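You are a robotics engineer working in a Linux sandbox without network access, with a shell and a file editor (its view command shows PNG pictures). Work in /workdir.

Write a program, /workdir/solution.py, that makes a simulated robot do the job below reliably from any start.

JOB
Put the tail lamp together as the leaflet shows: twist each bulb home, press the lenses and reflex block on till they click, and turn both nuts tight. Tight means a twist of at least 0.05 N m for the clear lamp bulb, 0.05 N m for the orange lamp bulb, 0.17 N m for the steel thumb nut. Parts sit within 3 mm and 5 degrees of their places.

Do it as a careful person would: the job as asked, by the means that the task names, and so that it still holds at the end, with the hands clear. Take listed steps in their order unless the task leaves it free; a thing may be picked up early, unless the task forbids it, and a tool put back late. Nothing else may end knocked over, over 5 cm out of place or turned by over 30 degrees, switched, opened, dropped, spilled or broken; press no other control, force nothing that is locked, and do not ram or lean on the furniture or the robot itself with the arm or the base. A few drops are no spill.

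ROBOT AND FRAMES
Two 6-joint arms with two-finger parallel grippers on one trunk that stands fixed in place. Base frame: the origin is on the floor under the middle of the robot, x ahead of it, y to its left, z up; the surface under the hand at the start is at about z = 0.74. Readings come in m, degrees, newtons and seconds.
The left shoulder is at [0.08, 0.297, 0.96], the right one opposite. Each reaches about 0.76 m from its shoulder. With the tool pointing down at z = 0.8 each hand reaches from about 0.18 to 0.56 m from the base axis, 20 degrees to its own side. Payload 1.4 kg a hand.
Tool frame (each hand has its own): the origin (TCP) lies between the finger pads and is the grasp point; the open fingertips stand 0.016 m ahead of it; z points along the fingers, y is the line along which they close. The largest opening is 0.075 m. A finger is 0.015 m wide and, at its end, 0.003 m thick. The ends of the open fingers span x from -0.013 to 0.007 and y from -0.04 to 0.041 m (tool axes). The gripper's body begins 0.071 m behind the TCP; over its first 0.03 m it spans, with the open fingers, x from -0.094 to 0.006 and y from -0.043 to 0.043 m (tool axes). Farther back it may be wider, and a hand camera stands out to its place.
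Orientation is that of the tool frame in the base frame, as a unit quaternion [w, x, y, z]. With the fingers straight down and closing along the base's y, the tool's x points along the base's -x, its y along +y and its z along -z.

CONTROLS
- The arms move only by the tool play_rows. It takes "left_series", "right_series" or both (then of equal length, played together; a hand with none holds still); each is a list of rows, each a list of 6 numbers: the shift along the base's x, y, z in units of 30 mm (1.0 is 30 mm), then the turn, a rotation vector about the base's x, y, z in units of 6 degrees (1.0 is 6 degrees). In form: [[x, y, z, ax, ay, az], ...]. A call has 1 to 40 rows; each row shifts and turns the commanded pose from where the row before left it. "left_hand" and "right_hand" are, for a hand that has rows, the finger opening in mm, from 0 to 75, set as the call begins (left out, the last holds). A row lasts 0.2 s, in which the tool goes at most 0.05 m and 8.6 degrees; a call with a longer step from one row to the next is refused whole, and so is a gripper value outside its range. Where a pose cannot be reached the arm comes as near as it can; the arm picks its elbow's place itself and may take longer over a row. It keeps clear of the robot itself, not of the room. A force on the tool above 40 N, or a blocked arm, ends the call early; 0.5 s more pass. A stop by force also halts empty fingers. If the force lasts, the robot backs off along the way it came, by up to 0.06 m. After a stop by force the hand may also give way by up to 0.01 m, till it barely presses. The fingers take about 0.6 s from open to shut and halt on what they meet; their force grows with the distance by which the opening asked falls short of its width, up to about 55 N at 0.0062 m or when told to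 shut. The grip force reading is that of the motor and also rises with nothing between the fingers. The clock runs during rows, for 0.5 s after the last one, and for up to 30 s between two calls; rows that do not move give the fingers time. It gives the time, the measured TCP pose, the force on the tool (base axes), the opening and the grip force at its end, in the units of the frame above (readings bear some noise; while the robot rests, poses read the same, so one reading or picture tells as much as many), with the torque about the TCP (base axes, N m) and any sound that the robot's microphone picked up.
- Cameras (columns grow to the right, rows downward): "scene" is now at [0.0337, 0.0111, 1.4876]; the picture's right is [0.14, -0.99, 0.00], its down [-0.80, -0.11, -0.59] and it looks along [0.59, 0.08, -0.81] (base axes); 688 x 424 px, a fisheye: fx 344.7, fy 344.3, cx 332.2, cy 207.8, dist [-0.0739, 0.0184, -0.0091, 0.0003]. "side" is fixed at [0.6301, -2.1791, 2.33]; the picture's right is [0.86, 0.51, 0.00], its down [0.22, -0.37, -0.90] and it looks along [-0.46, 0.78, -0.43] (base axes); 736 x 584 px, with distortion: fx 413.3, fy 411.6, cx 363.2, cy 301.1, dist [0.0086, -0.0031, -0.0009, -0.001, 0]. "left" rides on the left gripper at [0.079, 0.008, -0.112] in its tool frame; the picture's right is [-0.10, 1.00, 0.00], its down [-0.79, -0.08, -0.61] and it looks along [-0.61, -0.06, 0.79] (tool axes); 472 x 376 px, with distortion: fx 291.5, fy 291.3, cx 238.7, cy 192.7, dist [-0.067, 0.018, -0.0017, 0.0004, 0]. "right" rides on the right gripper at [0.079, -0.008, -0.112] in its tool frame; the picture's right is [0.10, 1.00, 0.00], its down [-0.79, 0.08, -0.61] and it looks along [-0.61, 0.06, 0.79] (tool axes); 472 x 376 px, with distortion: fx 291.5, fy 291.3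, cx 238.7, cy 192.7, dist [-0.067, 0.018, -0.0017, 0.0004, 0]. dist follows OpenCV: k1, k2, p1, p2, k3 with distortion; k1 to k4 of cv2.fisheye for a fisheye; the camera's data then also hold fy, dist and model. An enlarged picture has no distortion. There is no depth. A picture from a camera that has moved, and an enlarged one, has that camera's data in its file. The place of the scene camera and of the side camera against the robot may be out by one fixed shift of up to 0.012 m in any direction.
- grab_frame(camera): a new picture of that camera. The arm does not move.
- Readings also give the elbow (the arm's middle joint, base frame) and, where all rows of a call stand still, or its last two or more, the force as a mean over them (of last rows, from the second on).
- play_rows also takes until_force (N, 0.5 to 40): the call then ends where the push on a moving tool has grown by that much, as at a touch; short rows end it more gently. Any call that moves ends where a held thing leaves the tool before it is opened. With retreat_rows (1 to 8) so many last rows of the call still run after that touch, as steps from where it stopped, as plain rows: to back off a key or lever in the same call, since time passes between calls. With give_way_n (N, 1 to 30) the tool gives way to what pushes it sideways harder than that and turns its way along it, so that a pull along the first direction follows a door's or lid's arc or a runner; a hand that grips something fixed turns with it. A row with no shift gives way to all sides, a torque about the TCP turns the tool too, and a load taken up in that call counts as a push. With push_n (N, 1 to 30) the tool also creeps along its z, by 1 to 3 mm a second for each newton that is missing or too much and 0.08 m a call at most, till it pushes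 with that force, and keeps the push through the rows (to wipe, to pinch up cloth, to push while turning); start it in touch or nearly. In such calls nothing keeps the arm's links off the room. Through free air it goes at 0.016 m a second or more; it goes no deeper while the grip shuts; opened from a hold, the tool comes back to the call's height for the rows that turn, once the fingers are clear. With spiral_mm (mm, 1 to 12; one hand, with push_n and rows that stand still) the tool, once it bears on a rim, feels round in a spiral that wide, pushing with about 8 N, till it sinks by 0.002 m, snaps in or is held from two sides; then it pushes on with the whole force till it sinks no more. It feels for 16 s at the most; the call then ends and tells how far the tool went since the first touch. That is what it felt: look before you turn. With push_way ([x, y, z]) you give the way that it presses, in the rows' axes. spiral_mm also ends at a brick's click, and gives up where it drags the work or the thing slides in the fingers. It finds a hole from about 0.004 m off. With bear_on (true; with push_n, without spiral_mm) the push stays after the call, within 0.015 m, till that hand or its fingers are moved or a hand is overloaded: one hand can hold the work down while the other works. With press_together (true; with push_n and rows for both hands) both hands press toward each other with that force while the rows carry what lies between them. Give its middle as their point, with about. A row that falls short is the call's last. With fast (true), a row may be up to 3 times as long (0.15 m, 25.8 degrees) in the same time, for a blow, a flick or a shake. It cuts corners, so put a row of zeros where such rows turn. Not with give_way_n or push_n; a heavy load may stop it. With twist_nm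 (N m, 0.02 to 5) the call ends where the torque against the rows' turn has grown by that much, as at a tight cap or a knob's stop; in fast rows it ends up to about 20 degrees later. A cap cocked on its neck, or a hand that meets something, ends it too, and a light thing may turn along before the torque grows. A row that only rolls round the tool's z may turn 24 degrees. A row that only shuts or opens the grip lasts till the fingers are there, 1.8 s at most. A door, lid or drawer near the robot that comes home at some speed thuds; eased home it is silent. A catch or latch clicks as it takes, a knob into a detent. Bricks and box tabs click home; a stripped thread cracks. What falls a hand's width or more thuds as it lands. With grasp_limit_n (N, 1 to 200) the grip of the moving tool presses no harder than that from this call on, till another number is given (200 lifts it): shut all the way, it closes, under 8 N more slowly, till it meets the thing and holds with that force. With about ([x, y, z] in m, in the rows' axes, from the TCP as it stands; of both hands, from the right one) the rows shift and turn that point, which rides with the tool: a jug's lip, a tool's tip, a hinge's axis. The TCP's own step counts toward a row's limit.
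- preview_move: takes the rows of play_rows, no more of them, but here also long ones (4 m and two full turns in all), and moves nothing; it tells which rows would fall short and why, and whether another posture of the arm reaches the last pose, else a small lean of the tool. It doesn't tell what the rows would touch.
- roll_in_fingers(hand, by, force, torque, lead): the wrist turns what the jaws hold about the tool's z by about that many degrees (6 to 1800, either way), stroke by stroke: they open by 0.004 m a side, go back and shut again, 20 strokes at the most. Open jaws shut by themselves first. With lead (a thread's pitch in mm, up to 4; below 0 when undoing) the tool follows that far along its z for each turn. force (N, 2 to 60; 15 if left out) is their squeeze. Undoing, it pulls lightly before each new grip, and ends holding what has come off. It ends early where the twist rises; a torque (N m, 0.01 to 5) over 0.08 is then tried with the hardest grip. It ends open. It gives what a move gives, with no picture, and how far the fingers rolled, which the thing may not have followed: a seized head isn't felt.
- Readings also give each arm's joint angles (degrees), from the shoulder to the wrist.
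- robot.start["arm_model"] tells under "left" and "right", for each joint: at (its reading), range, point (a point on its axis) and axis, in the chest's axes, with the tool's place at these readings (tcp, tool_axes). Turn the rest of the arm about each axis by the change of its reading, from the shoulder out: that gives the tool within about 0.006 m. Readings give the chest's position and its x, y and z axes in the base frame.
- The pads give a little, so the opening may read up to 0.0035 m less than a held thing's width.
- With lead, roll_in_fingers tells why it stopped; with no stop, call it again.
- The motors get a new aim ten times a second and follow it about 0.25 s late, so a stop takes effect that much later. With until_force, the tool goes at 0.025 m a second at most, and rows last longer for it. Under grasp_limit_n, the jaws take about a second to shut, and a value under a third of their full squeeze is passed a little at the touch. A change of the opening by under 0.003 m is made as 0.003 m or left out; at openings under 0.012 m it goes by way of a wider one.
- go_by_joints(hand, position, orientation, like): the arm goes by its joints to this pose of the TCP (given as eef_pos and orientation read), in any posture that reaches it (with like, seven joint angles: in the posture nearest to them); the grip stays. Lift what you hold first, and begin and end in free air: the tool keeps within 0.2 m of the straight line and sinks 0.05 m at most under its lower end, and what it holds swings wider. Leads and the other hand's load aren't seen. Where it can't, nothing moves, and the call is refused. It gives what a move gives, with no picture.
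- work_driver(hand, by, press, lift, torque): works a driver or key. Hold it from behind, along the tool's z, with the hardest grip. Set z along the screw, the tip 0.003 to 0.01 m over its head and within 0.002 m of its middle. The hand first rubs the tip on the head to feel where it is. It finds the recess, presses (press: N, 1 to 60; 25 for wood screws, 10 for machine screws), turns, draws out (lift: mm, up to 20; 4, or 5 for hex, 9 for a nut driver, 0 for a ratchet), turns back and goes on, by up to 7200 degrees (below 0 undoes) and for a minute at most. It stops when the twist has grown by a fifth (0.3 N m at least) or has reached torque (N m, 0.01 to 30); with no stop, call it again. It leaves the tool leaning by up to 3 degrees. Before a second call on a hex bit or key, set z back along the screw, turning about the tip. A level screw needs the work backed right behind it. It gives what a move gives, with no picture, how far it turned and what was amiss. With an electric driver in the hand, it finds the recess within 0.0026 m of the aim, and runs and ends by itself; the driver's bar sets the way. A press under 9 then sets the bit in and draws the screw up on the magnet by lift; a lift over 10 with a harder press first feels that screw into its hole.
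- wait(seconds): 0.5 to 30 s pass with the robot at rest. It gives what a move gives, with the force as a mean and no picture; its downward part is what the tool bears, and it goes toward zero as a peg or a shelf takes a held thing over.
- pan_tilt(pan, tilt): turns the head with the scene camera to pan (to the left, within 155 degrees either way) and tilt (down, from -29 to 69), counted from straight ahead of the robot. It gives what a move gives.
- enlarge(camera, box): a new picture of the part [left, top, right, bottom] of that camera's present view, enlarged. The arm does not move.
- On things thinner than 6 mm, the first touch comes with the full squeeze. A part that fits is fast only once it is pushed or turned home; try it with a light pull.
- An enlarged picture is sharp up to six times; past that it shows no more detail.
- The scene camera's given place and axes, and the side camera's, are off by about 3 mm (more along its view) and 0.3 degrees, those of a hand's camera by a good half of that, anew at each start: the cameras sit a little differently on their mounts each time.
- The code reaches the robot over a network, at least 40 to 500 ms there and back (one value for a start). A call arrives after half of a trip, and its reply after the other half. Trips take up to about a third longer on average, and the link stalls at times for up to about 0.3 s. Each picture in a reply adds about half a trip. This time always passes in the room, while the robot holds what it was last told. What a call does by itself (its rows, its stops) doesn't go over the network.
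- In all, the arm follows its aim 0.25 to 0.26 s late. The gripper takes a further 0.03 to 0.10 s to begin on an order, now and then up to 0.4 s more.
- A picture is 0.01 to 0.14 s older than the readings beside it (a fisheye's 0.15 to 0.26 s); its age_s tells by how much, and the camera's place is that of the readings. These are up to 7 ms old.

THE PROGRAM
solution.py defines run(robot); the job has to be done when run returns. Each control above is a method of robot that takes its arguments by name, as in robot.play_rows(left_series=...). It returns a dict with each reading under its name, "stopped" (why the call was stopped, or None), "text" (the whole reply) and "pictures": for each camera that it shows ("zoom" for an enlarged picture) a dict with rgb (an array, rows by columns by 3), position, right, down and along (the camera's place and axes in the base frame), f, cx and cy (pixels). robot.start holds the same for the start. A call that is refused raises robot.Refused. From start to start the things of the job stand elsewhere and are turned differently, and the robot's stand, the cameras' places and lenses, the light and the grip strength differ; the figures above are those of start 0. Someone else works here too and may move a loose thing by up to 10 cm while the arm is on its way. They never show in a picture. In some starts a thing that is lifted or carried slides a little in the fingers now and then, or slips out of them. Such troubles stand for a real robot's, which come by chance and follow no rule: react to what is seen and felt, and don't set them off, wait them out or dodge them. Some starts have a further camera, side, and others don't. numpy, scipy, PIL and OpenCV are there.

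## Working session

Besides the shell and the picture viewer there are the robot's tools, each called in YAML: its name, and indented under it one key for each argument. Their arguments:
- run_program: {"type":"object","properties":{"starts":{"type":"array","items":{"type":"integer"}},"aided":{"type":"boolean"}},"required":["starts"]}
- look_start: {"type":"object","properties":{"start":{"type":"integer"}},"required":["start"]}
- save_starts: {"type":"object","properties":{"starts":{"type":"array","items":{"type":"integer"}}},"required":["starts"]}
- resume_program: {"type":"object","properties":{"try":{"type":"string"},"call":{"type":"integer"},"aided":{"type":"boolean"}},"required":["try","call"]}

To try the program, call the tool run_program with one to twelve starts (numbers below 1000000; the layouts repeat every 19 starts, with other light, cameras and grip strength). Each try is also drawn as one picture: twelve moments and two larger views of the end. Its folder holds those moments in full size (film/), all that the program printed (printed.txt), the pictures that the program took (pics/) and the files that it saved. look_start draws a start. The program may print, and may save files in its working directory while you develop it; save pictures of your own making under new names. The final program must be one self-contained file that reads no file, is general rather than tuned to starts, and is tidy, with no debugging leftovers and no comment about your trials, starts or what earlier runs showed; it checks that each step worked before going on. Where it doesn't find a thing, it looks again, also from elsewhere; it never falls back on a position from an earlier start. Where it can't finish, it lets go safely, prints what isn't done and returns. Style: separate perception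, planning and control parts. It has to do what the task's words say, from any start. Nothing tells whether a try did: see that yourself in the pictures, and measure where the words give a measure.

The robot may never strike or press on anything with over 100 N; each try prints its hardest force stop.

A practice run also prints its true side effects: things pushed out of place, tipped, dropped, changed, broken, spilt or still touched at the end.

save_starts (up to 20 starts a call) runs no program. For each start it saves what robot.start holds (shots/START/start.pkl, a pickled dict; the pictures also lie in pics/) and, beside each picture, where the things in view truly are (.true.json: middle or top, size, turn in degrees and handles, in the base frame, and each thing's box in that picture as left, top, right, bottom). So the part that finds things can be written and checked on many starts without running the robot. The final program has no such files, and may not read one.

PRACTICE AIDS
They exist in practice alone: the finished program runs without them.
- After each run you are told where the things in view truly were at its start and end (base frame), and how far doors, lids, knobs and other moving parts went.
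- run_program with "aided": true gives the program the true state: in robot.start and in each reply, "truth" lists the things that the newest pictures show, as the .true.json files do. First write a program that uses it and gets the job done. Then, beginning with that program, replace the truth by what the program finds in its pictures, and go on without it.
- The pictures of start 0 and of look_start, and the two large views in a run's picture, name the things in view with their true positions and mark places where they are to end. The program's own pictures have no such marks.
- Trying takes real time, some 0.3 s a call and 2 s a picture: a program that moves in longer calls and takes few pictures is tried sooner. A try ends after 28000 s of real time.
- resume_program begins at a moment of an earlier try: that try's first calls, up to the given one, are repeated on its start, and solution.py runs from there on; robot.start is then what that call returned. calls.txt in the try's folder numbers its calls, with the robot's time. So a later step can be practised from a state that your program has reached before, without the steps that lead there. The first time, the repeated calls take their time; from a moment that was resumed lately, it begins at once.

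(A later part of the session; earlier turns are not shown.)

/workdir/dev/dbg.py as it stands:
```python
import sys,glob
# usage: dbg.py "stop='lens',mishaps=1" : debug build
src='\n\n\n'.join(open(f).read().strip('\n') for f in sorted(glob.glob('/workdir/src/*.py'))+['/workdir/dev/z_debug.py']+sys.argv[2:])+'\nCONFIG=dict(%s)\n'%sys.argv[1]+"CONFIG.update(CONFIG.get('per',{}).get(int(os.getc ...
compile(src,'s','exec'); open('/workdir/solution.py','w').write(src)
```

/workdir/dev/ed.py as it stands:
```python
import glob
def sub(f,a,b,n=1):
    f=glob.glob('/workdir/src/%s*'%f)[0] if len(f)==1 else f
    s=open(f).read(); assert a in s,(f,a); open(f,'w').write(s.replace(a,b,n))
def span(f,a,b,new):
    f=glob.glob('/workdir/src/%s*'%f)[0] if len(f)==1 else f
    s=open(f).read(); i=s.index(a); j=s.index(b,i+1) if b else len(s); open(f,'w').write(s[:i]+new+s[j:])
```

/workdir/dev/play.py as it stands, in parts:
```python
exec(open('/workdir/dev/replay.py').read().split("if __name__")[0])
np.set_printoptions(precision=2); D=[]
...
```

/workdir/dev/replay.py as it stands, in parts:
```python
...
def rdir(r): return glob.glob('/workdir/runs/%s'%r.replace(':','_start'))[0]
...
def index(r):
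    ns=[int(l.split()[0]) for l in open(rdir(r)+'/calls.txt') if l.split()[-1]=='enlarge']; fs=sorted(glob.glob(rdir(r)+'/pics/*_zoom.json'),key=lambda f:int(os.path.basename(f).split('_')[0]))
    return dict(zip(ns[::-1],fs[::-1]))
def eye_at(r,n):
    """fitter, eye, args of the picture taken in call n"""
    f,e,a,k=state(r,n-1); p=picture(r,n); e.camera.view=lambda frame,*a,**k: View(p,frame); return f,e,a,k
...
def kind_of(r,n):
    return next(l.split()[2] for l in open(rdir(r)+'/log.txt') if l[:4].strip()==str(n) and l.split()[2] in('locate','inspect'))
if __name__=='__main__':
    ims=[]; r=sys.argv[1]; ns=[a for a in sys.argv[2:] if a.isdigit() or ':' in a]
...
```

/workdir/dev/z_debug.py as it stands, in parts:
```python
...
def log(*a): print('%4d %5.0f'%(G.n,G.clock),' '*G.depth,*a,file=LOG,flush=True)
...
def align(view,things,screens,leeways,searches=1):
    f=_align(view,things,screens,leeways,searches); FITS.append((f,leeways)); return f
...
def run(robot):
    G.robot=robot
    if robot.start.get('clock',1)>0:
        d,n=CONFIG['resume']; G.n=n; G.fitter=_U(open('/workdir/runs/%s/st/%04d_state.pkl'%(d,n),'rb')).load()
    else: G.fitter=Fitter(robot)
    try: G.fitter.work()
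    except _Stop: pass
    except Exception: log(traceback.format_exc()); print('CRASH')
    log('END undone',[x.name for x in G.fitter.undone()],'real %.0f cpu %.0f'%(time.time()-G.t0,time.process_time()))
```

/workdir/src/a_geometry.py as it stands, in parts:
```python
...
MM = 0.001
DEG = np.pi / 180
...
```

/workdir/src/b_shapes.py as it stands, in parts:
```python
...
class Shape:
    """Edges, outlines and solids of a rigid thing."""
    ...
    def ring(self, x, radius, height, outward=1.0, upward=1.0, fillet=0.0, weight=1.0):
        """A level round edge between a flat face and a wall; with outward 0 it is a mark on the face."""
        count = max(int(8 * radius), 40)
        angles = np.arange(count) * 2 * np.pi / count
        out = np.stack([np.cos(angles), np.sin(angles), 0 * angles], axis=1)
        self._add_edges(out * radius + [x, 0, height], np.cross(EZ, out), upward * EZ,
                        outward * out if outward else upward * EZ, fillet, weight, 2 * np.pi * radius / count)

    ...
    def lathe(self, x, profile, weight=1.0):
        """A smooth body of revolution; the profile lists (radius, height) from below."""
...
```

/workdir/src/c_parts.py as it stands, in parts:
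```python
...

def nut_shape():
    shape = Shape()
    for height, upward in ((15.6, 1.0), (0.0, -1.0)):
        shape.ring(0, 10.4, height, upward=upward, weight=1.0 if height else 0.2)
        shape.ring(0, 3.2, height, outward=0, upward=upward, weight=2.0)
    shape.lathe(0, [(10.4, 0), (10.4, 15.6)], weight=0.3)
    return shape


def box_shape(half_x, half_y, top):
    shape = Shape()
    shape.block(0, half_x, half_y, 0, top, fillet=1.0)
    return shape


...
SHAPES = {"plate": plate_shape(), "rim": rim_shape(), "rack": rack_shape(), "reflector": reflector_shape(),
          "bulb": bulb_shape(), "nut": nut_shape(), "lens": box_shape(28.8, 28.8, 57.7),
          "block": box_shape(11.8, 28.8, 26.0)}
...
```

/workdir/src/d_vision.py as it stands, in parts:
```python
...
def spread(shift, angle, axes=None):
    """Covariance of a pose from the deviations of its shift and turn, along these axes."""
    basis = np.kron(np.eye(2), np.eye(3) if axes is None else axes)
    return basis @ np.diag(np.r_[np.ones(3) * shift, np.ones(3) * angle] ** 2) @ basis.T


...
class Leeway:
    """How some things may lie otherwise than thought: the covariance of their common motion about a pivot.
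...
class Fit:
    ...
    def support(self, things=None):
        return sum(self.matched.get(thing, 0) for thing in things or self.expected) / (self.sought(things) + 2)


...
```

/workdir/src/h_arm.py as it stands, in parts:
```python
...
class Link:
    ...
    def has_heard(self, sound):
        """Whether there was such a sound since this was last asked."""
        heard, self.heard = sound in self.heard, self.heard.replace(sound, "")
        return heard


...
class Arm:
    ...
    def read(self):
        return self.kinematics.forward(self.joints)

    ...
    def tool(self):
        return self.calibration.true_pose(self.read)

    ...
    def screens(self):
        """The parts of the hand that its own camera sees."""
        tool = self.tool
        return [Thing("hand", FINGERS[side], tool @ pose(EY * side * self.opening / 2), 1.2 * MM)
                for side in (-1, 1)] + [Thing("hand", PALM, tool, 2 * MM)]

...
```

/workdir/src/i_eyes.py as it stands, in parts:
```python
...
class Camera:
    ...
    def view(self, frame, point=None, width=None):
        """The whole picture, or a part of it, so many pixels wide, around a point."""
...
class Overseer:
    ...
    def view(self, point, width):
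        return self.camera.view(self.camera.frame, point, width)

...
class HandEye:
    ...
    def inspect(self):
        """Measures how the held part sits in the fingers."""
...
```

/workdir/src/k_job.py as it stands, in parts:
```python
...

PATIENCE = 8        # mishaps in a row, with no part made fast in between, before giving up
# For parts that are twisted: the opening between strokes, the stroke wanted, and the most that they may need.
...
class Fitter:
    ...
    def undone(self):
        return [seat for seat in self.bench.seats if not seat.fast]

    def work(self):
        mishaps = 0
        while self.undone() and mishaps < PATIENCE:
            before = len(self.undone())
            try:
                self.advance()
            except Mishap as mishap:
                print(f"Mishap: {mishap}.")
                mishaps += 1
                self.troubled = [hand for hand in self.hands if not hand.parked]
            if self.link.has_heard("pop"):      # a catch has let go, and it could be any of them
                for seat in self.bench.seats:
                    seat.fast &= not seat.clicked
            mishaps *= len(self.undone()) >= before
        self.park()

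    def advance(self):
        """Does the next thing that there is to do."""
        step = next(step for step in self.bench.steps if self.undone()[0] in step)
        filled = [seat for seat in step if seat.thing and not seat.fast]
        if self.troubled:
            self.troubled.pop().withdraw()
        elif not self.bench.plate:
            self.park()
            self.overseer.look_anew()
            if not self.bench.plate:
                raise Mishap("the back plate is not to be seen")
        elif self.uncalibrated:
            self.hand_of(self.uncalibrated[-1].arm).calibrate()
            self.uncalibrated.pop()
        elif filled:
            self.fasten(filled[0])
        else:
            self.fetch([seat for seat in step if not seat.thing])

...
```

View /workdir/view/b.png

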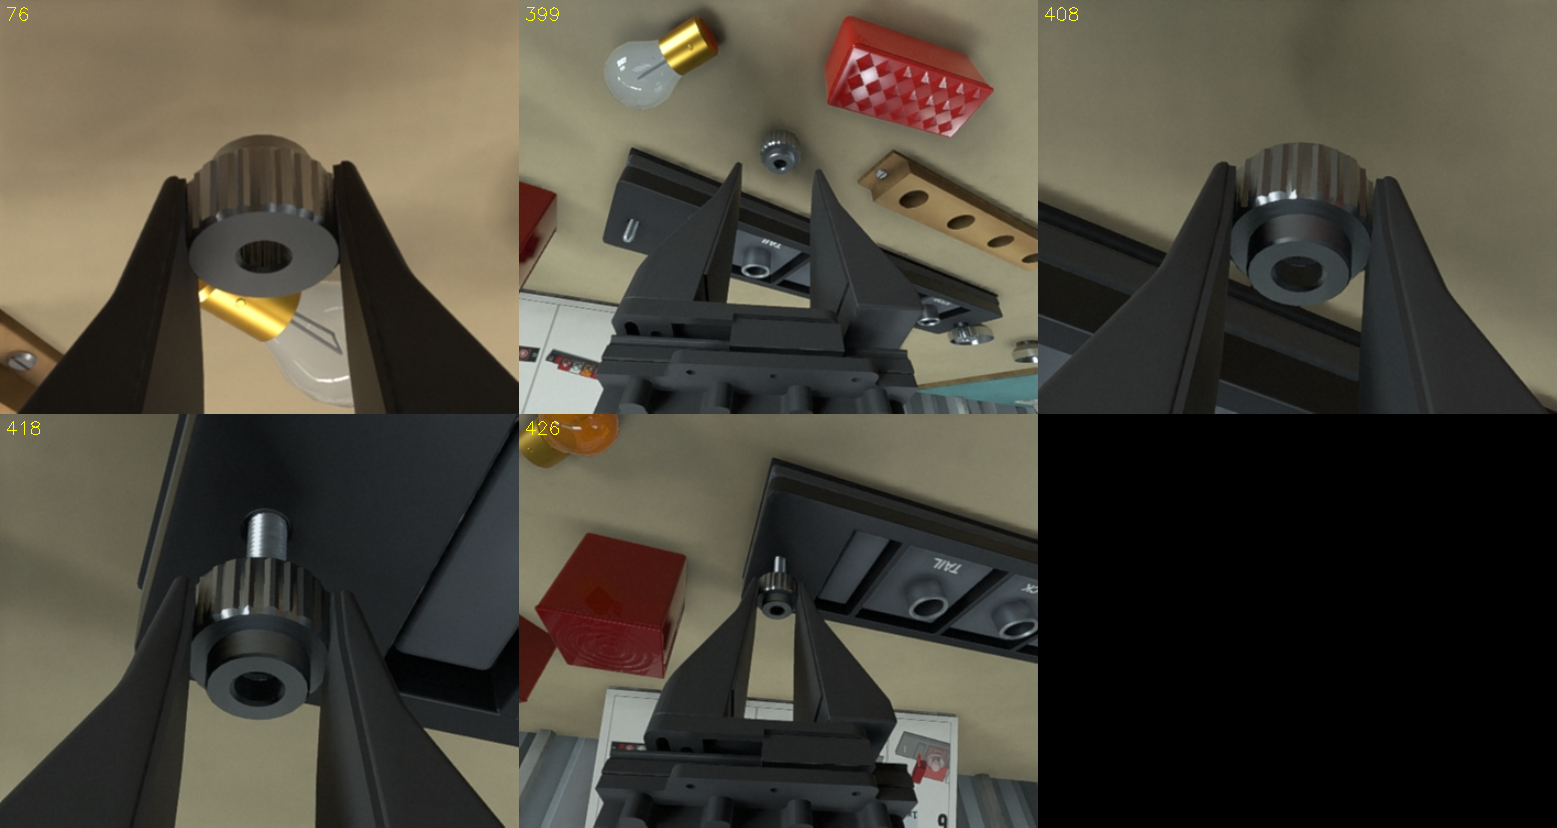

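```bash
cd /workdir && cat > /tmp/n.py <<'E'
__name__='x'
exec(open('/workdir/dev/replay.py').read())
def mk(R=10.4,h=3.2,c=7.4,ch=5.5,top=15.6,Rt=10.4):
    shape=Shape()
    shape.ring(0,Rt,top); shape.ring(0,h,top,outward=0,weight=2.0); shape.ring(0,h,0,outward=0,upward=-1.0,weight=2.0)
    shape.ring(0,R,ch,upward=-1.0,weight=0.6); shape.ring(0,c,0,upward=-1.0,weight=0.6)
    shape.lathe(0,[(c,0),(c,ch)],weight=0.3); shape.lathe(0,[(R,ch),(R,top)],weight=0.3)
    return shape
import re
cases=[]
for r in('029:36','029:21','028:21','028:20','027:21','027:20','027:19'):
    for l in open(rdir(r)+'/log.txt'):
        m=re.match(r' *(\d+) +\d+ +inspect nut',l)
        if m and not(r=='029:36' and int(m[1])>240): cases.append((r,int(m[1])))
print(len(cases)); E=[]
for r,n in cases[:14]:
    try: f,e,a,k=eye_at(r,n); e.inspect(); E.append(e)
    except Exception as x: print(r,n,x)
def score(shape):
    s=[]
    for e in E:
        A=e.arm; part=replace(A.held,shape=shape,frame=A.tool@A.grip); L=Leeway([part],part.middle,spread(1*MM,2*DEG)); s.append(align(e.view(),[part],A.screens(),[L]).support())
    return np.mean(s)
print('old',score(SHAPES['nut']))
p=dict(R=10.4,h=3.9,c=7.4,ch=5.5,top=15.6,Rt=10.4); best=score(mk(**p)); print(best)
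for st in(.5,.25,.12):
  for k in('h','c','ch','R','top','Rt'):
    for d in(st,-st):
        while True:
            q=dict(p); q[k]+=d; s=score(mk(**q))
            if s>best: p,best=q,s
            else: break
  print(p,best)
E
python /tmp/n.py; dev/lg 030:36 0 999 'locate l nut' | cut -c1-45 | paste -sd' '
```

```text
33 locate l nut x1 sup 0.76/0.76 n62 [2.2 -6. 35 locate l nut x1 sup 0.81/0.81 n57 [-1.1 2. 37 locate l nut x1 sup 0.83/0.83 n53 [-0.6 1. 39 locate l nut x1 sup 0.79/0.79 n56 [-1.2 -0 54 locate l nut x1 sup 0.78/0.78 n64 [1.2 -3. 56 locate l nut x1 sup 0.84/0.84 n54 [0.1 2.5 58 locate l nut x1 sup 0.84/0.84 n55 [-0.6 1. 60 locate l nut x1 sup 0.84/0.84 n55 [-0.4 1. 75 locate l nut x1 sup 0.80/0.80 n63 [1.9 -2. 77 locate l nut x1 sup 0.81/0.81 n57 [-0. -0. 79 locate l nut x2 sup 0.80/0.80 n55 [-0.2 1. 94 locate l nut x2 sup 0.79/0.79 n59 [-0.8 -4 96 locate l nut x1 sup 0.81/0.80 n57 [0.8 2.1 98 locate l nut x1 sup 0.77/0.76 n58 [-0.4 0.Traceback (most recent call last):
  File "/tmp/n.py", line 2, in <module>
    exec(open('/workdir/dev/replay.py').read())
    ~~~~^^^^^^^^^^^^^^^^^^^^^^^^^^^^^^^^^^^^^^^
  File "<string>", line 1, in <module>
  File "<string>", line 3, in <module>
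  File "/workdir/src/g_plan.py", line 99, in <module>
    @dataclass
     ^^^^^^^^^
    return wrap(cls)
    return _process_class(cls, init, repr, eq, order, unsafe_hash,
                          frozen, match_args, kw_only, slots,
                          weakref_slot)
    and _is_type(type, cls, dataclasses, dataclasses.KW_ONLY,
        ~~~~~~~~^^^^^^^^^^^^^^^^^^^^^^^^^^^^^^^^^^^^^^^^^^^^^
                 _is_kw_only))):
                 ^^^^^^^^^^^^
    ns = sys.modules.get(cls.__module__).__dict__
         ^^^^^^^^^^^^^^^^^^^^^^^^^^^^^^^^^^^^^^^^
AttributeError: 'NoneType' object has no attribute '__dict__'. Did you mean: '__dir__'?
```

```bash
cd /workdir && python - <<'E'
s=open('dev/replay.py').read(); i=s.index("if __name__=='__main__':")
open('dev/rp.py','w').write(s[:i]); open('dev/replay.py','w').write("exec(open('/workdir/dev/rp.py').read())\n"+s[i:])
E
sed -i '1d; s#dev/replay.py#dev/rp.py#' /tmp/n.py; python /tmp/n.py
```

```text
10
old 0.7367366260621183
0.8747179832326898
{'R': 10.4, 'h': 3.9, 'c': 6.9, 'ch': 5.0, 'top': 16.1, 'Rt': 10.4} 0.9239573141978534
{'R': 10.4, 'h': 3.9, 'c': 7.4, 'ch': 5.0, 'top': 16.1, 'Rt': 10.4} 0.9379926160509454
{'R': 10.4, 'h': 4.02, 'c': 7.4, 'ch': 5.0, 'top': 16.1, 'Rt': 10.4} 0.9402559826648826
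```

```bash
cd /workdir && python - <<'E'
exec(open('dev/ed.py').read())
span('c','def nut_shape','def box_shape','''def nut_shape():
    """A knurled head on a narrower collar."""
    shape = Shape()
    shape.ring(0, 10.4, 16.0)
    shape.ring(0, 3.95, 16.0, outward=0, weight=2.0)
    shape.ring(0, 10.4, 5.0, upward=-1.0, weight=0.6)
    shape.ring(0, 7.35, 0, upward=-1.0, weight=0.6)
    shape.ring(0, 3.95, 0, outward=0, upward=-1.0, weight=2.0)
    shape.lathe(0, [(7.35, 0), (7.35, 5.0)], weight=0.3)
    shape.lathe(0, [(10.4, 5.0), (10.4, 16.0)], weight=0.3)
    return shape


''')
span('k','    def work(self):','    def advance','''    def work(self):
        fewest, idle = len(self.undone()), 0
        while self.undone() and idle < PATIENCE:
            self.attempt(self.advance)
            if self.link.has_heard("pop"):      # a catch has let go, and it could be any of them
                for seat in self.bench.seats:
                    seat.fast &= not seat.clicked
            fewest, idle = min((fewest, idle + 1), (len(self.undone()), 0 if len(self.undone()) < fewest else idle + 1))

    def leave(self):
        """Lets go of everything and takes the hands clear."""
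        for hand in self.troubled:
            self.attempt(hand.withdraw)
        for hand in self.hands:
            self.attempt(hand.park)

    def attempt(self, action):
        try:
            action()
        except Mishap as mishap:
            print(f"Mishap: {mishap}.")
            self.troubled = [hand for hand in self.hands if not hand.parked]

''')
sub('k','''            fewest, idle = min((fewest, idle + 1), (len(self.undone()), 0 if len(self.undone()) < fewest else idle + 1))
''','''            idle = 0 if len(self.undone()) < fewest else idle + 1
            fewest = min(fewest, len(self.undone()))
''')
sub('k','PATIENCE = 8        # mishaps in a row, with no part made fast in between, before giving up','PATIENCE = 30       # attempts in a row that make no further part fast, before giving up')
sub('k','    fitter.work()\n','    fitter.work()\n    fitter.leave()\n')
sub('/workdir/dev/z_debug.py','try: G.fitter.work()','try: G.fitter.work(); G.fitter.leave()')
E
python dev/plan_test.py 13 17 & python dev/dbg.py "mishaps=5,real=3600"; wait
```

```text
13 36s/9 17 |re...t. |bu R35>-45(6) |bu.. DRAG60 R50>-30(7) |le.. |le.. |bl. |ri. |nu..~80
17 43s/9 21 |re.... |bu R35>-45(6) |bu.t.t. |le.t. |le. R55>55t. |bl. |ri. |nu.~80 DRAG60t.
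```

run_program:
  starts: [41,46,54,47,42,70,74,52]
  aided: true

```text
start 41: the program ran to its end; ended at 1993 s after 1379 calls; force stops 0; side effects: none; picture: runs/031_start41/film.png
truly, at the start (base frame, m): lamp back plate middle [0.589, -0.036, 0.758], turned -91.0 degrees; lamp reflector middle [0.498, 0.299, 0.751], turned 47.0 degrees; lamp reflector middle [0.497, 0.165, 0.751], turned -77.0 degrees; lamp reflector middle [0.648, 0.296, 0.751], turned -92.0 degrees; lamp reflector middle [0.43, 0.055, 0.751], turned -60.0 degrees; lamp rim middle [0.705, -0.023, 0.746], turned -88.0 degrees; clear lamp bulb middle [0.428, -0.274, 0.751], turned 161.0 degrees; orange lamp bulb middle [0.732, -0.259, 0.751], turned 72.0 degrees; clear lamp bulb middle [0.395, -0.132, 0.751], turned -164.0 degrees; clear lamp bulb middle [0.401, -0.05, 0.751], turned 157.0 degrees; red lens middle [0.549, -0.42, 0.769], turned -120.0 degrees; orange lens middle [0.546, -0.321, 0.769], turned -172.0 degrees; clear lens middle [0.431, -0.498, 0.769], turned 44.0 degrees; red lens middle [0.685, -0.35, 0.769], turned -59.0 degrees; red reflex block middle [0.487, -0.158, 0.753], turned -147.0 degrees; steel thumb nut middle [0.568, 0.366, 0.748], turned 123.0 degrees
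truly, at the end (base frame, m): lamp back plate middle [0.542, -0.043, 0.758], turned -98.0 degrees; lamp reflector middle [0.558, 0.067, 0.769], turned 20.0 degrees; lamp reflector middle [0.548, 0.004, 0.769], turned -113.0 degrees; lamp reflector middle [0.539, -0.059, 0.769], turned -149.0 degrees; lamp reflector middle [0.53, -0.123, 0.769], turned -86.0 degrees; lamp rim middle [0.541, -0.044, 0.758], turned -98.0 degrees; clear lamp bulb middle [0.558, 0.067, 0.782], turned 7.0 degrees; clear lamp bulb middle [0.53, -0.123, 0.782], turned 60.0 degrees; red lens middle [0.53, -0.123, 0.781], turned -8.0 degrees; orange lens middle [0.549, 0.004, 0.781], turned -98.0 degrees; clear lens middle [0.539, -0.059, 0.781], turned 81.0 degrees; red lens middle [0.558, 0.067, 0.781], turned -8.0 degrees; red reflex block middle [0.523, -0.169, 0.765], turned -98.0 degrees; steel thumb nut middle [0.566, 0.123, 0.772], turned -5.0 degrees; steel thumb nut middle [0.517, -0.21, 0.772], turned -67.0 degrees

start 46: the program ran to its end; ended at 2365 s after 1445 calls; force stops 0; side effects: none; picture: runs/031_start46/film.png
truly, at the start (base frame, m): lamp back plate middle [0.592, -0.05, 0.758], turned -91.0 degrees; lamp reflector middle [0.569, 0.211, 0.751], turned -16.0 degrees; lamp reflector middle [0.427, -0.092, 0.751], turned -161.0 degrees; lamp reflector middle [0.451, 0.338, 0.751], turned 26.0 degrees; lamp reflector middle [0.408, 0.032, 0.751], turned -172.0 degrees; lamp rim middle [0.727, -0.067, 0.746], turned -87.0 degrees; clear lamp bulb middle [0.445, -0.316, 0.751], turned 177.0 degrees; orange lamp bulb middle [0.498, 0.22, 0.751], turned 129.0 degrees; clear lamp bulb middle [0.676, 0.17, 0.751], turned -22.0 degrees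; clear lamp bulb middle [0.498, 0.13, 0.751], turned 150.0 degrees; red lens middle [0.577, -0.498, 0.769], turned -38.0 degrees; orange lens middle [0.468, -0.43, 0.769], turned 16.0 degrees; clear lens middle [0.565, -0.316, 0.769], turned -92.0 degrees; red lens middle [0.447, -0.204, 0.769], turned -69.0 degrees; red reflex block middle [0.641, -0.314, 0.753], turned -9.0 degrees; steel thumb nut middle [0.434, 0.116, 0.748], turned 98.0 degrees
truly, at the end (base frame, m): lamp back plate middle [0.539, -0.06, 0.758], turned -97.0 degrees; lamp reflector middle [0.552, 0.051, 0.769], turned -25.0 degrees; lamp reflector middle [0.537, -0.076, 0.769], turned 169.0 degrees; lamp rim middle [0.539, -0.06, 0.758], turned -97.0 degrees; clear lamp bulb middle [0.537, -0.076, 0.782], turned 150.0 degrees; clear lamp bulb middle [0.529, -0.139, 0.782], turned 77.0 degrees; red lens middle [0.553, 0.051, 0.781], turned 83.0 degrees; orange lens middle [0.545, -0.012, 0.781], turned 83.0 degrees; clear lens middle [0.537, -0.076, 0.781], turned -97.0 degrees; red lens middle [0.529, -0.139, 0.781], turned -7.0 degrees; red reflex block middle [0.523, -0.186, 0.765], turned 82.0 degrees; steel thumb nut middle [0.56, 0.107, 0.772], turned -131.0 degrees; steel thumb nut middle [0.518, -0.227, 0.772], turned 28.0 degrees
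Mishap: the lens does not go into its seat.
Mishap: the lens sticks on its way down.
Mishap: the nut does not show where it should be.

start 54: the program ran to its end; ended at 803 s after 532 calls; force stops 0; side effects: none; picture: runs/031_start54/film.png
truly, at the start (base frame, m): lamp back plate middle [0.591, -0.016, 0.758], turned -93.0 degrees; lamp reflector middle [0.478, 0.126, 0.751], turned 71.0 degrees; lamp reflector middle [0.42, 0.264, 0.751], turned -104.0 degrees; lamp reflector middle [0.504, 0.382, 0.751], turned -44.0 degrees; lamp reflector middle [0.541, 0.229, 0.751], turned 17.0 degrees; lamp rim middle [0.729, -0.002, 0.746], turned -80.0 degrees; clear lamp bulb middle [0.451, 0.039, 0.751], turned 133.0 degrees; orange lamp bulb middle [0.399, 0.143, 0.751], turned 155.0 degrees; clear lamp bulb middle [0.48, -0.056, 0.768], turned -80.0 degrees; clear lamp bulb middle [0.413, -0.232, 0.751], turned 172.0 degrees; red lens middle [0.563, -0.44, 0.769], turned 148.0 degrees; orange lens middle [0.49, -0.129, 0.769], turned -104.0 degrees; clear lens middle [0.743, -0.308, 0.769], turned 95.0 degrees; red lens middle [0.511, -0.254, 0.769], turned -8.0 degrees; red reflex block middle [0.457, -0.422, 0.753], turned -39.0 degrees; steel thumb nut middle [0.628, 0.283, 0.748], turned -149.0 degrees
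truly, at the end (base frame, m): lamp back plate middle [0.54, -0.028, 0.758], turned -95.0 degrees; lamp reflector middle [0.533, -0.108, 0.769], turned 47.0 degrees; lamp reflector middle [0.549, 0.084, 0.769], turned -119.0 degrees; lamp reflector middle [0.545, 0.02, 0.769], turned -97.0 degrees; lamp reflector middle [0.538, -0.043, 0.769], turned -18.0 degrees; lamp rim middle [0.729, -0.002, 0.746], turned -80.0 degrees; orange lamp bulb middle [0.544, 0.02, 0.782], turned 52.0 degrees; clear lamp bulb middle [0.48, -0.056, 0.768], turned -80.0 degrees; clear lamp bulb middle [0.549, 0.084, 0.782], turned 70.0 degrees; red lens middle [0.563, -0.44, 0.769], turned 148.0 degrees; orange lens middle [0.436, -0.3, 0.769], turned -89.0 degrees; clear lens middle [0.743, -0.308, 0.769], turned 95.0 degrees; red lens middle [0.511, -0.256, 0.769], turned -7.0 degrees; red reflex block middle [0.457, -0.422, 0.753], turned -39.0 degrees; steel thumb nut middle [0.628, 0.283, 0.748], turned -149.0 degrees; steel thumb nut middle [0.603, 0.35, 0.748], turned 85.0 degrees
Mishap: no part for the TAIL bulb is in sight and in reach.
Mishap: no part for the TAIL bulb is in sight and in reach.
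Mishap: no part for the TAIL bulb is in sight and in reach.
Mishap: no part for the TAIL bulb is in sight and in reach.

start 47: the program ran to its end; ended at 2697 s after 1667 calls; force stops 0; side effects: none; picture: runs/031_start47/film.png
truly, at the start (base frame, m): lamp back plate middle [0.597, -0.007, 0.758], turned -87.0 degrees; lamp reflector middle [0.514, 0.426, 0.751], turned -18.0 degrees; lamp reflector middle [0.723, 0.332, 0.751], turned -135.0 degrees; lamp reflector middle [0.567, 0.311, 0.751], turned 59.0 degrees; lamp rim middle [0.7, 0.0, 0.746], turned -90.0 degrees; clear lamp bulb middle [0.428, 0.066, 0.751], turned -160.0 degrees; orange lamp bulb middle [0.459, -0.046, 0.751], turned -122.0 degrees; clear lamp bulb middle [0.44, 0.187, 0.751], turned -65.0 degrees; clear lamp bulb middle [0.444, 0.354, 0.751], turned -34.0 degrees; red lens middle [0.52, -0.311, 0.769], turned 68.0 degrees; orange lens middle [0.488, -0.217, 0.769], turned 122.0 degrees; clear lens middle [0.462, -0.4, 0.769], turned 107.0 degrees; red lens middle [0.638, -0.252, 0.769], turned 38.0 degrees; red reflex block middle [0.489, -0.107, 0.753], turned -52.0 degrees; steel thumb nut middle [0.492, 0.193, 0.748], turned -74.0 degrees; steel thumb nut middle [0.519, 0.043, 0.748], turned -80.0 degrees
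truly, at the end (base frame, m): lamp back plate middle [0.549, -0.012, 0.758], turned -94.0 degrees; lamp reflector middle [0.556, 0.1, 0.769], turned -63.0 degrees; lamp reflector middle [0.544, -0.091, 0.769], turned 160.0 degrees; lamp reflector middle [0.548, -0.028, 0.769], turned 91.0 degrees; lamp reflector middle [0.551, 0.036, 0.769], turned 11.0 degrees; lamp rim middle [0.549, -0.012, 0.758], turned -94.0 degrees; clear lamp bulb middle [0.543, -0.092, 0.782], turned 75.0 degrees; orange lamp bulb middle [0.552, 0.036, 0.782], turned 80.0 degrees; clear lamp bulb middle [0.557, 0.1, 0.782], turned -12.0 degrees; clear lamp bulb middle [0.548, -0.028, 0.782], turned 75.0 degrees; red lens middle [0.543, -0.092, 0.781], turned 86.0 degrees; orange lens middle [0.552, 0.036, 0.781], turned 176.0 degrees; clear lens middle [0.548, -0.028, 0.781], turned 86.0 degrees; red lens middle [0.557, 0.1, 0.781], turned 86.0 degrees; red reflex block middle [0.54, -0.138, 0.765], turned 86.0 degrees; steel thumb nut middle [0.537, -0.179, 0.772], turned -126.0 degrees
Mishap: the lens sticks on its way down.
Mishap: the lens sticks on its way down.

start 42: the program ran to its end; ended at 1796 s after 1125 calls; force stops 0; side effects: none; picture: runs/031_start42/film.png
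truly, at the start (base frame, m): lamp back plate middle [0.536, 0.027, 0.758], turned -93.0 degrees; lamp reflector middle [0.389, 0.268, 0.751], turned 94.0 degrees; lamp reflector middle [0.539, 0.358, 0.751], turned -110.0 degrees; lamp reflector middle [0.407, 0.446, 0.751], turned 51.0 degrees; lamp reflector middle [0.631, 0.369, 0.751], turned -127.0 degrees; lamp rim middle [0.656, 0.047, 0.746], turned -93.0 degrees; clear lamp bulb middle [0.443, -0.043, 0.751], turned 88.0 degrees; orange lamp bulb middle [0.48, 0.077, 0.751], turned -12.0 degrees; clear lamp bulb middle [0.358, -0.163, 0.751], turned -137.0 degrees; clear lamp bulb middle [0.584, 0.27, 0.751], turned -86.0 degrees; red lens middle [0.522, -0.318, 0.769], turned 42.0 degrees; orange lens middle [0.447, -0.216, 0.769], turned 152.0 degrees; clear lens middle [0.417, -0.305, 0.769], turned -9.0 degrees; red lens middle [0.667, -0.356, 0.769], turned 104.0 degrees; red reflex block middle [0.556, -0.214, 0.753], turned 139.0 degrees; steel thumb nut middle [0.473, 0.459, 0.748], turned 40.0 degrees
truly, at the end (base frame, m): lamp back plate middle [0.531, 0.031, 0.758], turned -98.0 degrees; lamp reflector middle [0.538, 0.079, 0.769], turned 47.0 degrees; lamp reflector middle [0.529, 0.015, 0.769], turned -169.0 degrees; lamp reflector middle [0.547, 0.141, 0.769], turned 12.0 degrees; lamp reflector middle [0.52, -0.048, 0.769], turned 164.0 degrees; lamp rim middle [0.531, 0.031, 0.758], turned -98.0 degrees; clear lamp bulb middle [0.529, 0.015, 0.782], turned 91.0 degrees; orange lamp bulb middle [0.538, 0.079, 0.782], turned 171.0 degrees; clear lamp bulb middle [0.547, 0.142, 0.782], turned 8.0 degrees; red lens middle [0.52, -0.048, 0.781], turned 82.0 degrees; orange lens middle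 [0.538, 0.079, 0.781], turned 82.0 degrees; clear lens middle [0.529, 0.015, 0.781], turned -8.0 degrees; red lens middle [0.547, 0.142, 0.781], turned -8.0 degrees; red reflex block middle [0.513, -0.095, 0.765], turned -98.0 degrees; steel thumb nut middle [0.507, -0.135, 0.772], turned -52.0 degrees; steel thumb nut middle [0.555, 0.197, 0.772], turned -179.0 degrees

start 70: the program ran to its end; ended at 1765 s after 1142 calls; force stops 0; side effects: none; picture: runs/031_start70/film.png
truly, at the start (base frame, m): lamp back plate middle [0.475, -0.249, 0.758], turned -95.0 degrees; lamp reflector middle [0.332, -0.087, 0.751], turned 95.0 degrees; lamp reflector middle [0.502, 0.115, 0.751], turned 164.0 degrees; lamp reflector middle [0.657, 0.173, 0.751], turned 51.0 degrees; lamp reflector middle [0.545, 0.221, 0.751], turned -128.0 degrees; lamp rim middle [0.602, -0.264, 0.746], turned -86.0 degrees; clear lamp bulb middle [0.328, 0.051, 0.751], turned -164.0 degrees; orange lamp bulb middle [0.325, -0.247, 0.751], turned 114.0 degrees; clear lamp bulb middle [0.691, 0.058, 0.751], turned 117.0 degrees; clear lamp bulb middle [0.435, 0.01, 0.751], turned 119.0 degrees; red lens middle [0.565, -0.545, 0.769], turned 139.0 degrees; orange lens middle [0.342, -0.344, 0.769], turned 177.0 degrees; clear lens middle [0.379, -0.635, 0.769], turned -170.0 degrees; red lens middle [0.352, -0.506, 0.769], turned 40.0 degrees; red reflex block middle [0.456, -0.556, 0.753], turned -123.0 degrees; steel thumb nut middle [0.378, 0.117, 0.748], turned -75.0 degrees
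truly, at the end (base frame, m): lamp back plate middle [0.464, -0.247, 0.758], turned -99.0 degrees; lamp reflector middle [0.461, -0.263, 0.769], turned 66.0 degrees; lamp reflector middle [0.481, -0.137, 0.769], turned 134.0 degrees; lamp rim middle [0.464, -0.248, 0.758], turned -99.0 degrees; red lens middle [0.452, -0.326, 0.781], turned -99.0 degrees; orange lens middle [0.471, -0.2, 0.781], turned 171.0 degrees; clear lens middle [0.462, -0.263, 0.781], turned -9.0 degrees; red lens middle [0.481, -0.137, 0.781], turned 171.0 degrees; red reflex block middle [0.445, -0.373, 0.765], turned -99.0 degrees; steel thumb nut middle [0.439, -0.413, 0.772], turned -162.0 degrees; steel thumb nut middle [0.489, -0.081, 0.772], turned 139.0 degrees
Mishap: the reflector sticks on its way down.

start 74: the program ran to its end; ended at 1837 s after 1216 calls; force stops 0; side effects: none; picture: runs/031_start74/film.png
truly, at the start (base frame, m): lamp back plate middle [0.538, -0.031, 0.758], turned -92.0 degrees; lamp reflector middle [0.421, 0.346, 0.751], turned -172.0 degrees; lamp reflector middle [0.447, 0.233, 0.751], turned 65.0 degrees; lamp reflector middle [0.581, 0.364, 0.751], turned 15.0 degrees; lamp reflector middle [0.604, 0.213, 0.751], turned -96.0 degrees; lamp rim middle [0.656, -0.049, 0.746], turned -88.0 degrees; clear lamp bulb middle [0.427, -0.207, 0.751], turned -164.0 degrees; orange lamp bulb middle [0.498, -0.296, 0.751], turned -100.0 degrees; clear lamp bulb middle [0.366, 0.053, 0.751], turned 8.0 degrees; clear lamp bulb middle [0.437, 0.165, 0.751], turned 134.0 degrees; orange lens middle [0.402, -0.313, 0.769], turned 131.0 degrees; clear lens middle [0.467, -0.458, 0.769], turned -83.0 degrees; red lens middle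 [0.59, -0.28, 0.769], turned -2.0 degrees; red reflex block middle [0.381, -0.119, 0.753], turned -166.0 degrees; steel thumb nut middle [0.378, 0.184, 0.748], turned 159.0 degrees
truly, at the end (base frame, m): lamp back plate middle [0.524, -0.02, 0.758], turned -95.0 degrees; lamp reflector middle [0.528, 0.028, 0.769], turned 133.0 degrees; lamp reflector middle [0.534, 0.091, 0.769], turned 39.0 degrees; lamp reflector middle [0.523, -0.035, 0.769], turned -50.0 degrees; lamp reflector middle [0.517, -0.1, 0.769], turned -141.0 degrees; lamp rim middle [0.525, -0.021, 0.758], turned -95.0 degrees; clear lamp bulb middle [0.517, -0.099, 0.782], turned 145.0 degrees; clear lamp bulb middle [0.535, 0.092, 0.782], turned 20.0 degrees; clear lamp bulb middle [0.523, -0.036, 0.782], turned 29.0 degrees; red lens middle [0.535, 0.092, 0.781], turned -5.0 degrees; orange lens middle [0.529, 0.028, 0.781], turned 175.0 degrees; clear lens middle [0.523, -0.036, 0.781], turned -95.0 degrees; red lens middle [0.517, -0.099, 0.781], turned 85.0 degrees; red reflex block middle [0.513, -0.146, 0.765], turned -95.0 degrees; steel thumb nut middle [0.54, 0.148, 0.772], turned -113.0 degrees; steel thumb nut middle [0.509, -0.187, 0.772], turned 5.0 degrees

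start 52: the program ran to its end; ended at 561 s after 331 calls; force stops 0; side effects: none; picture: runs/031_start52/film.png
truly, at the start (base frame, m): lamp back plate middle [0.535, -0.1, 0.758], turned -90.0 degrees; lamp reflector middle [0.572, 0.282, 0.751], turned -117.0 degrees; lamp reflector middle [0.653, 0.154, 0.751], turned -167.0 degrees; lamp reflector middle [0.48, 0.165, 0.751], turned 12.0 degrees; lamp reflector middle [0.41, 0.326, 0.751], turned -94.0 degrees; lamp rim middle [0.646, -0.106, 0.746], turned -88.0 degrees; clear lamp bulb middle [0.472, 0.253, 0.751], turned 122.0 degrees; orange lamp bulb middle [0.58, -0.375, 0.751], turned -91.0 degrees; clear lamp bulb middle [0.407, -0.182, 0.751], turned -97.0 degrees; clear lamp bulb middle [0.472, -0.037, 0.751], turned -42.0 degrees; red lens middle [0.489, -0.433, 0.769], turned -174.0 degrees; orange lens middle [0.434, -0.314, 0.769], turned 52.0 degrees; clear lens middle [0.388, -0.412, 0.769], turned -140.0 degrees; red lens middle [0.458, -0.582, 0.769], turned -4.0 degrees; red reflex block middle [0.685, -0.375, 0.753], turned 146.0 degrees; steel thumb nut middle [0.65, 0.254, 0.748], turned 130.0 degrees
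truly, at the end (base frame, m): lamp back plate middle [0.532, -0.095, 0.758], turned -91.0 degrees; lamp reflector middle [0.532, -0.111, 0.769], turned -169.0 degrees; lamp reflector middle [0.531, -0.175, 0.769], turned 152.0 degrees; lamp reflector middle [0.535, 0.017, 0.769], turned 1.0 degrees; lamp reflector middle [0.534, -0.047, 0.769], turned -146.0 degrees; lamp rim middle [0.646, -0.106, 0.746], turned -88.0 degrees; clear lamp bulb middle [0.535, 0.017, 0.782], turned 87.0 degrees; orange lamp bulb middle [0.533, -0.047, 0.782], turned 148.0 degrees; clear lamp bulb middle [0.404, -0.257, 0.751], turned -24.0 degrees; clear lamp bulb middle [0.469, -0.038, 0.751], turned -41.0 degrees; red lens middle [0.489, -0.433, 0.769], turned -174.0 degrees; orange lens middle [0.434, -0.314, 0.769], turned 52.0 degrees; clear lens middle [0.388, -0.412, 0.769], turned -140.0 degrees; steel thumb nut middle [0.411, 0.087, 0.748], turned 172.0 degrees
Mishap: the bulb does not show where it should be.
Mishap: the bulb does not show where it should be.
Mishap: the bulb does not show where it should be.
Mishap: the bulb does not show where it should be.
```

```bash
cd /workdir && dev/sum.sh 031
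```

```text
== 031_start41
 |31 Rblo 10>10t |47 Rpla 35>35t |67 Rref 20>20 m. |105 Lref 25>25 m.s. |137 Lref 30>30 m.s. |173 Lref 40>40 m.s. |213 Rlen 20>20t |233 Rbul 50>-30 m. twT |290 Rbul 40>-40 m.s. twT |343 Lbul 45>-35 m. twT |399 Rbul 0>0t |418 Rbul -35>45 m. twT |470 Rlen 30>30 m. m.!p |517 Rlen 45>45 m.s. m.s.!p |579 Rlen 25>25 m. m.p!p |625 Rlen 50>50t |648 Llen 25>25 m. m.!p |699 Rblo 30>30 m.s.!p |745 Lrim 45>45t |763 Rrim 35>35 m. |797 Lnut 35>35 m. tw~36T |1215 Lnut 30>30t |1237 Rnut 15>15 m. tw~10T
END 1379 t=1993 undone 0 real 2204 cpu 106
== 031_start42
 |31 Lref 15>15 m.s. |69 Lref 20>20 m.s. |101 Lref 25>25 m. |133 Lref 30>30 m.s. |169 Lbul 10>10t |189 Lbul -35>45 m. twT |237 Rbul -35>45 m.s. twT F:len |302 Lbul 40>-40 m.s. twT |360 Rbul 40>-40 m.s. twT |414 Rlen 35>35 m. m.s.!p |468 Rlen 5>5t |486 Llen -20>-20 m. m.!p |531 Rlen 25>25 m. m.!p |582 Rlen 40>40t |598 Llen -15>-15 m. m.s.!p |653 Rblo 35>35 m.!p |691 Rrim 35>35 m. |731 Lnut -5>-5 m. tw~26T |961 Lnut 40>40 m. tw~10T
END 1125 t=1796 undone 0 real 2004 cpu 95
== 031_start46
 |31 Rpla 35>35t F:bul |55 Rref 20>20 m. |87 Rref 20>20 m.s. |127 Lref 25>25 m.s. |169 Lref 30>30 m. |205 Lbul 40>-40 m.s. twT |266 Lbul 45>-35 m. twT |312 Rbul 0>0t |332 Rbul -35>45 m.s. twT |388 Lbul 0>0t |408 Rbul 45>-35 m. twT |457 Rlen 25>25 m. m.p!p |501 Rlen 40>40 m. m.s.!p |556 Rlen 20>20 m. m.!p |601 Rlen 40>40t |618 Llen 50>50 m. m.s..s..s..s..s. **743 the lens does not go into its seat** |751 Llen 50>50 m. m.s..s.. **842 the lens sticks on its way down** |850 Llen 25>25 m. m.s.!p |893 Rblo 30>30 m.!p |935 Rrim 50>50 m.s..s. |993 Rnut 25>25 m. tw~10T |1133 Lnut 40>40 **1135 the nut does not show where it should be** F:nut |1147 drag F:nut |1166 Lnut 45>45 m. tw~27T
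END 1445 t=2365 undone 0 real 2631 cpu 115
== 031_start47
 |31 Rlen 5>5t |49 Lnut 20>20t |65 Rpla 35>35t |85 Lref 20>20 m.s. |115 Lref 25>25 m. |147 Lref 35>35 m. |175 Lref 50>50 m. |203 Rbul 10>0t |223 Rbul -35>45 m.s. twT |276 Lbul 40>-40 m.s. twT |326 Lbul 0>0t |342 Lbul -35>45 m. twT |389 Lbul 10>10t |405 Lbul -35>45 m. twT |450 Rlen 30>30 m. m.p!p |500 Rlen 5>5t |516 Llen 45>45 m. m.s. **563 the lens sticks on its way down** |571 Llen 45>45 m. m.s. **616 the lens sticks on its way down** |624 Llen 25>25 m.s. m.s.!p |679 Rlen -15>-15 m. m.!p |724 Rlen 50>50t |745 Llen -20>-20 m. m.!p |798 Rblo -15>-15 m.s.!p |841 Lrim 45>45t |859 Rrim 45>45 m.s. |899 Lnut -10>-10 m. tw~43T |1521 Rnut 50>50 m. tw~10T
END 1667 t=2696 undone 0 real 3198 cpu 119
== 031_start52
 |31 Lref 30>30 m.s. |63 Lref 35>35 m.s. |99 Lref 45>45 m.s. |137 Lref 50>50 m. |168 Rbul 20>20t |186 Rbul -35>45 m. twT |235 Lbul -35>45 m. twT |285 Rbul 0>0t |305 Rbul -30>50 **307 the bulb does not show where it should be** |311 Rbul -30>50 **313 the bulb does not show where it should be** |317 Rbul 0>0t **319 the bulb does not show where it should be** |323 Rbul -30>50 **325 the bulb does not show where it should be** |329 Rbul 0>0t **331 the bulb does not show where it should be**
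END 331 t=561 undone 10 real 527 cpu 86
== 031_start54
 |39 Rlen 10>10t |65 Rpla 35>35t |83 Lref 25>25 m. |113 Lref 30>30 m. |141 Lref 35>35 m.s. |173 Rref 35>35 m.s. |214 Lbul 0>0t |230 Lbul -35>45 m. twT F:bul missbulb |282 Rbul -20>-20t missbulb |308 Lbul 35>-45 m. twT missbulb |358 Lbul 40>10t missbulb |384 Lbul -35>45 m.s. twT missbulb missbulb **456 no part for the TAIL bulb is in sight and in reach** missbulb missbulb **475 no part for the TAIL bulb is in sight and in reach** missbulb missbulb **494 no part for the TAIL bulb is in sight and in reach** missbulb missbulb **513 no part for the TAIL bulb is in sight and in reach** missbulb missbulb **532 no part for the TAIL bulb is in sight and in reach**
END 532 t=800 undone 9 real 744 cpu 84
== 031_start70
 |32 Rref 0>0 m.s. **69 the reflector sticks on its way down** |77 Rref 0>0 m.s. |111 Rref 35>35 m.s. |145 Lref 50>50 m.s. |182 Lref 40>40t |202 Rref 15>15 m.s. |244 Rbul 35>-45 m. twT |286 Rbul 35>-45 m.s. twT |338 Rbul -35>45 m.s. twT |388 drag F:bul |407 Rbul 50>-30 m.s. twT |463 Rlen 15>15 m. m.!p |510 Rlen 10>10 m. m.s.!p |563 Rlen 5>5 m. m.s.!p |616 Rlen 30>30 m. m.s.!p |663 Rblo 30>30 m.s.!p |709 Rrim 30>30 m. |743 Rnut 20>20 m. tw~10T |858 Lnut 35>35 m. tw~27T
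END 1142 t=1765 undone 0 real 2036 cpu 101
== 031_start74
 |31 Lref 20>20 m.s. |73 Lref 25>25 m.s. |113 Lref 35>35 m. |143 Lref 40>40 m.s.. |192 Rbul 35>-45 m.s. twT |249 Lbul 40>-40 m.s. twT |302 Lbul 0>0t |320 Lbul -35>45 m.s. twT |378 Rbul 0>0t |398 Rbul -35>45 m.s. twT |459 Rlen 25>25 m. m.!p |512 Rlen 40>40 m. m.s.p!p |565 Rlen 25>25 m. m.!p |618 Rlen 55>55t |641 Llen -20>-20 m. m.!p |698 Rblo 30>30 m.s.!p |744 Rrim 40>40 m.s. |784 Lnut -10>-10 m. tw~24T |1051 drag F:nut |1072 Lnut 50>50 m. tw~10T
END 1216 t=1837 undone 0 real 2048 cpu 108
```

```bash
cd /workdir && for s in 41 42 46 47 70 74; do dev/lg 031:$s 0 9999 'stroke \(True' | cut -d' ' -f1,4- | paste -sd'|'; done; dev/lg 031:42 1100 1125; grep -n "" runs/031_start42/calls.txt | sed -n '1108,1122p' | cut -c1-150
```

```text
284 76) lag 2.2 op 23.8 [0.05, -0.2, 0.43]|337 81) lag 2.9 op 23.8 [0.32, -0.24, 0.5]|393 77) lag 2.5 op 23.5 [0.13, -0.06, 0.46]|464 77) lag 2.3 op 23.5 [0.16, 0.19, 0.48]|1209 8) lag 2.8 op 19.5 [0.0, 0.14, 0.24]|1375 163) lag 2.9 op 19.5 [0.03, 0.11, 0.34]
231 76) lag 2.4 op 23.7 [0.13, -0.14, 0.43]|288 78) lag 1.8 op 23.8 [0.32, -0.14, 0.56]|354 78) lag 2.6 op 23.8 [0.08, -0.11, 0.44]|408 80) lag 2.2 op 23.6 [0.04, 0.02, 0.45]|955 14) lag 2.8 op 19.9 [0.09, -0.05, 0.5]|1121 199) lag 3.2 op 19.3 [-0.05, -0.12, 0.35]
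252 80) lag 2.4 op 23.8 [0.23, -0.06, 0.43]|306 76) lag 2.6 op 23.8 [0.07, -0.07, 0.47]|382 77) lag 1.9 op 23.2 [0.18, 0.06, 0.45]|451 77) lag 2.4 op 23.5 [0.2, -0.06, 0.44]|1127 196) lag 2.9 op 19.4 [0.05, -0.17, 0.41]|1441 14) lag 2.8 op 20.0 [0.07, -0.02, 0.39]
270 76) lag 2.0 op 23.8 [0.03, -0.05, 0.37]|320 90) lag 1.9 op 23.8 [0.06, -0.12, 0.38]|383 78) lag 3.0 op 23.8 [0.43, -0.09, 0.59]|444 77) lag 2.2 op 23.8 [0.2, 0.01, 0.5]|1515 12) lag 3.2 op 19.8 [-0.01, -0.06, 0.41]|1663 176) lag 3.0 op 19.4 [-0.02, -0.08, 0.39]
280 76) lag 1.9 op 23.2 [-0.05, -0.01, 0.36]|332 78) lag 3.0 op 23.6 [0.12, -0.13, 0.57]|382 91) lag 1.9 op 23.6 [0.15, 0.16, 0.64]|457 82) lag 2.7 op 23.2 [0.08, -0.01, 0.46]|852 183) lag 2.9 op 19.5 [0.07, -0.23, 0.33]|1138 55) lag 3.8 op 19.5 [0.04, 0.42, 0.42]
243 77) lag 2.6 op 23.7 [0.13, -0.11, 0.59]|296 78) lag 1.7 op 23.7 [-0.03, -0.19, 0.3]|372 77) lag 2.4 op 23.7 [0.29, -0.02, 0.42]|453 82) lag 2.1 op 23.5 [0.01, 0.03, 0.43]|1045 34) lag 3.2 op 19.3 [-0.02, 0.12, 0.34]|1212 178) lag 2.9 op 19.3 [0.06, -0.27, 0.29]
1101 locate r plate x1 sup 0.84/0.84 n430 [-0.2 0.7 0.1] [-0.1 -0.1 0.1] slide [0.1 -0.1 0. -0.1] 
1101 close_in -> [-3.9 0.2 -3.1] [-0.2 0.5 -0.2]
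1104 !! stopped in row 22 (right hand): the torque grew by the amount asked; t []
1113 !! stopped in row 3 (right hand): the torque grew by the amount asked; th []
1121 stroke (True, 199) lag 3.2 op 19.3 [-0.05, -0.12, 0.35]
1123 CHECK_SEATED right right nut
1124 locate r nut x1 sup 0.94/0.83 n71 [-0.3 -0.6 -2.4] [-0.1 0. 0.2] slide [0.5 0.2 -0.8 -0.] T[167.7 -0.7 32.] tilt 0 est[167.9 0.7 30.8] 
1125 END undone [] real 2004 cpu 95
1108:1108 1769.3 s play_rows
1109:1109 1770.6 s play_rows
1110:1110 1771.8 s play_rows
1111:1111 1773.1 s play_rows
1112:1112 1774.4 s play_rows
1113:1113 1775.5 s play_rows
1114:1114 1776.7 s play_rows
1115:1115 1778.0 s play_rows
1116:1116 1779.2 s play_rows
1117:1117 1780.6 s play_rows
1118:1118 1781.9 s play_rows
1119:1119 1783.1 s play_rows
1120:1120 1784.3 s play_rows
1121:1121 1785.6 s play_rows
1122:1122 1786.6 s play_rows
```

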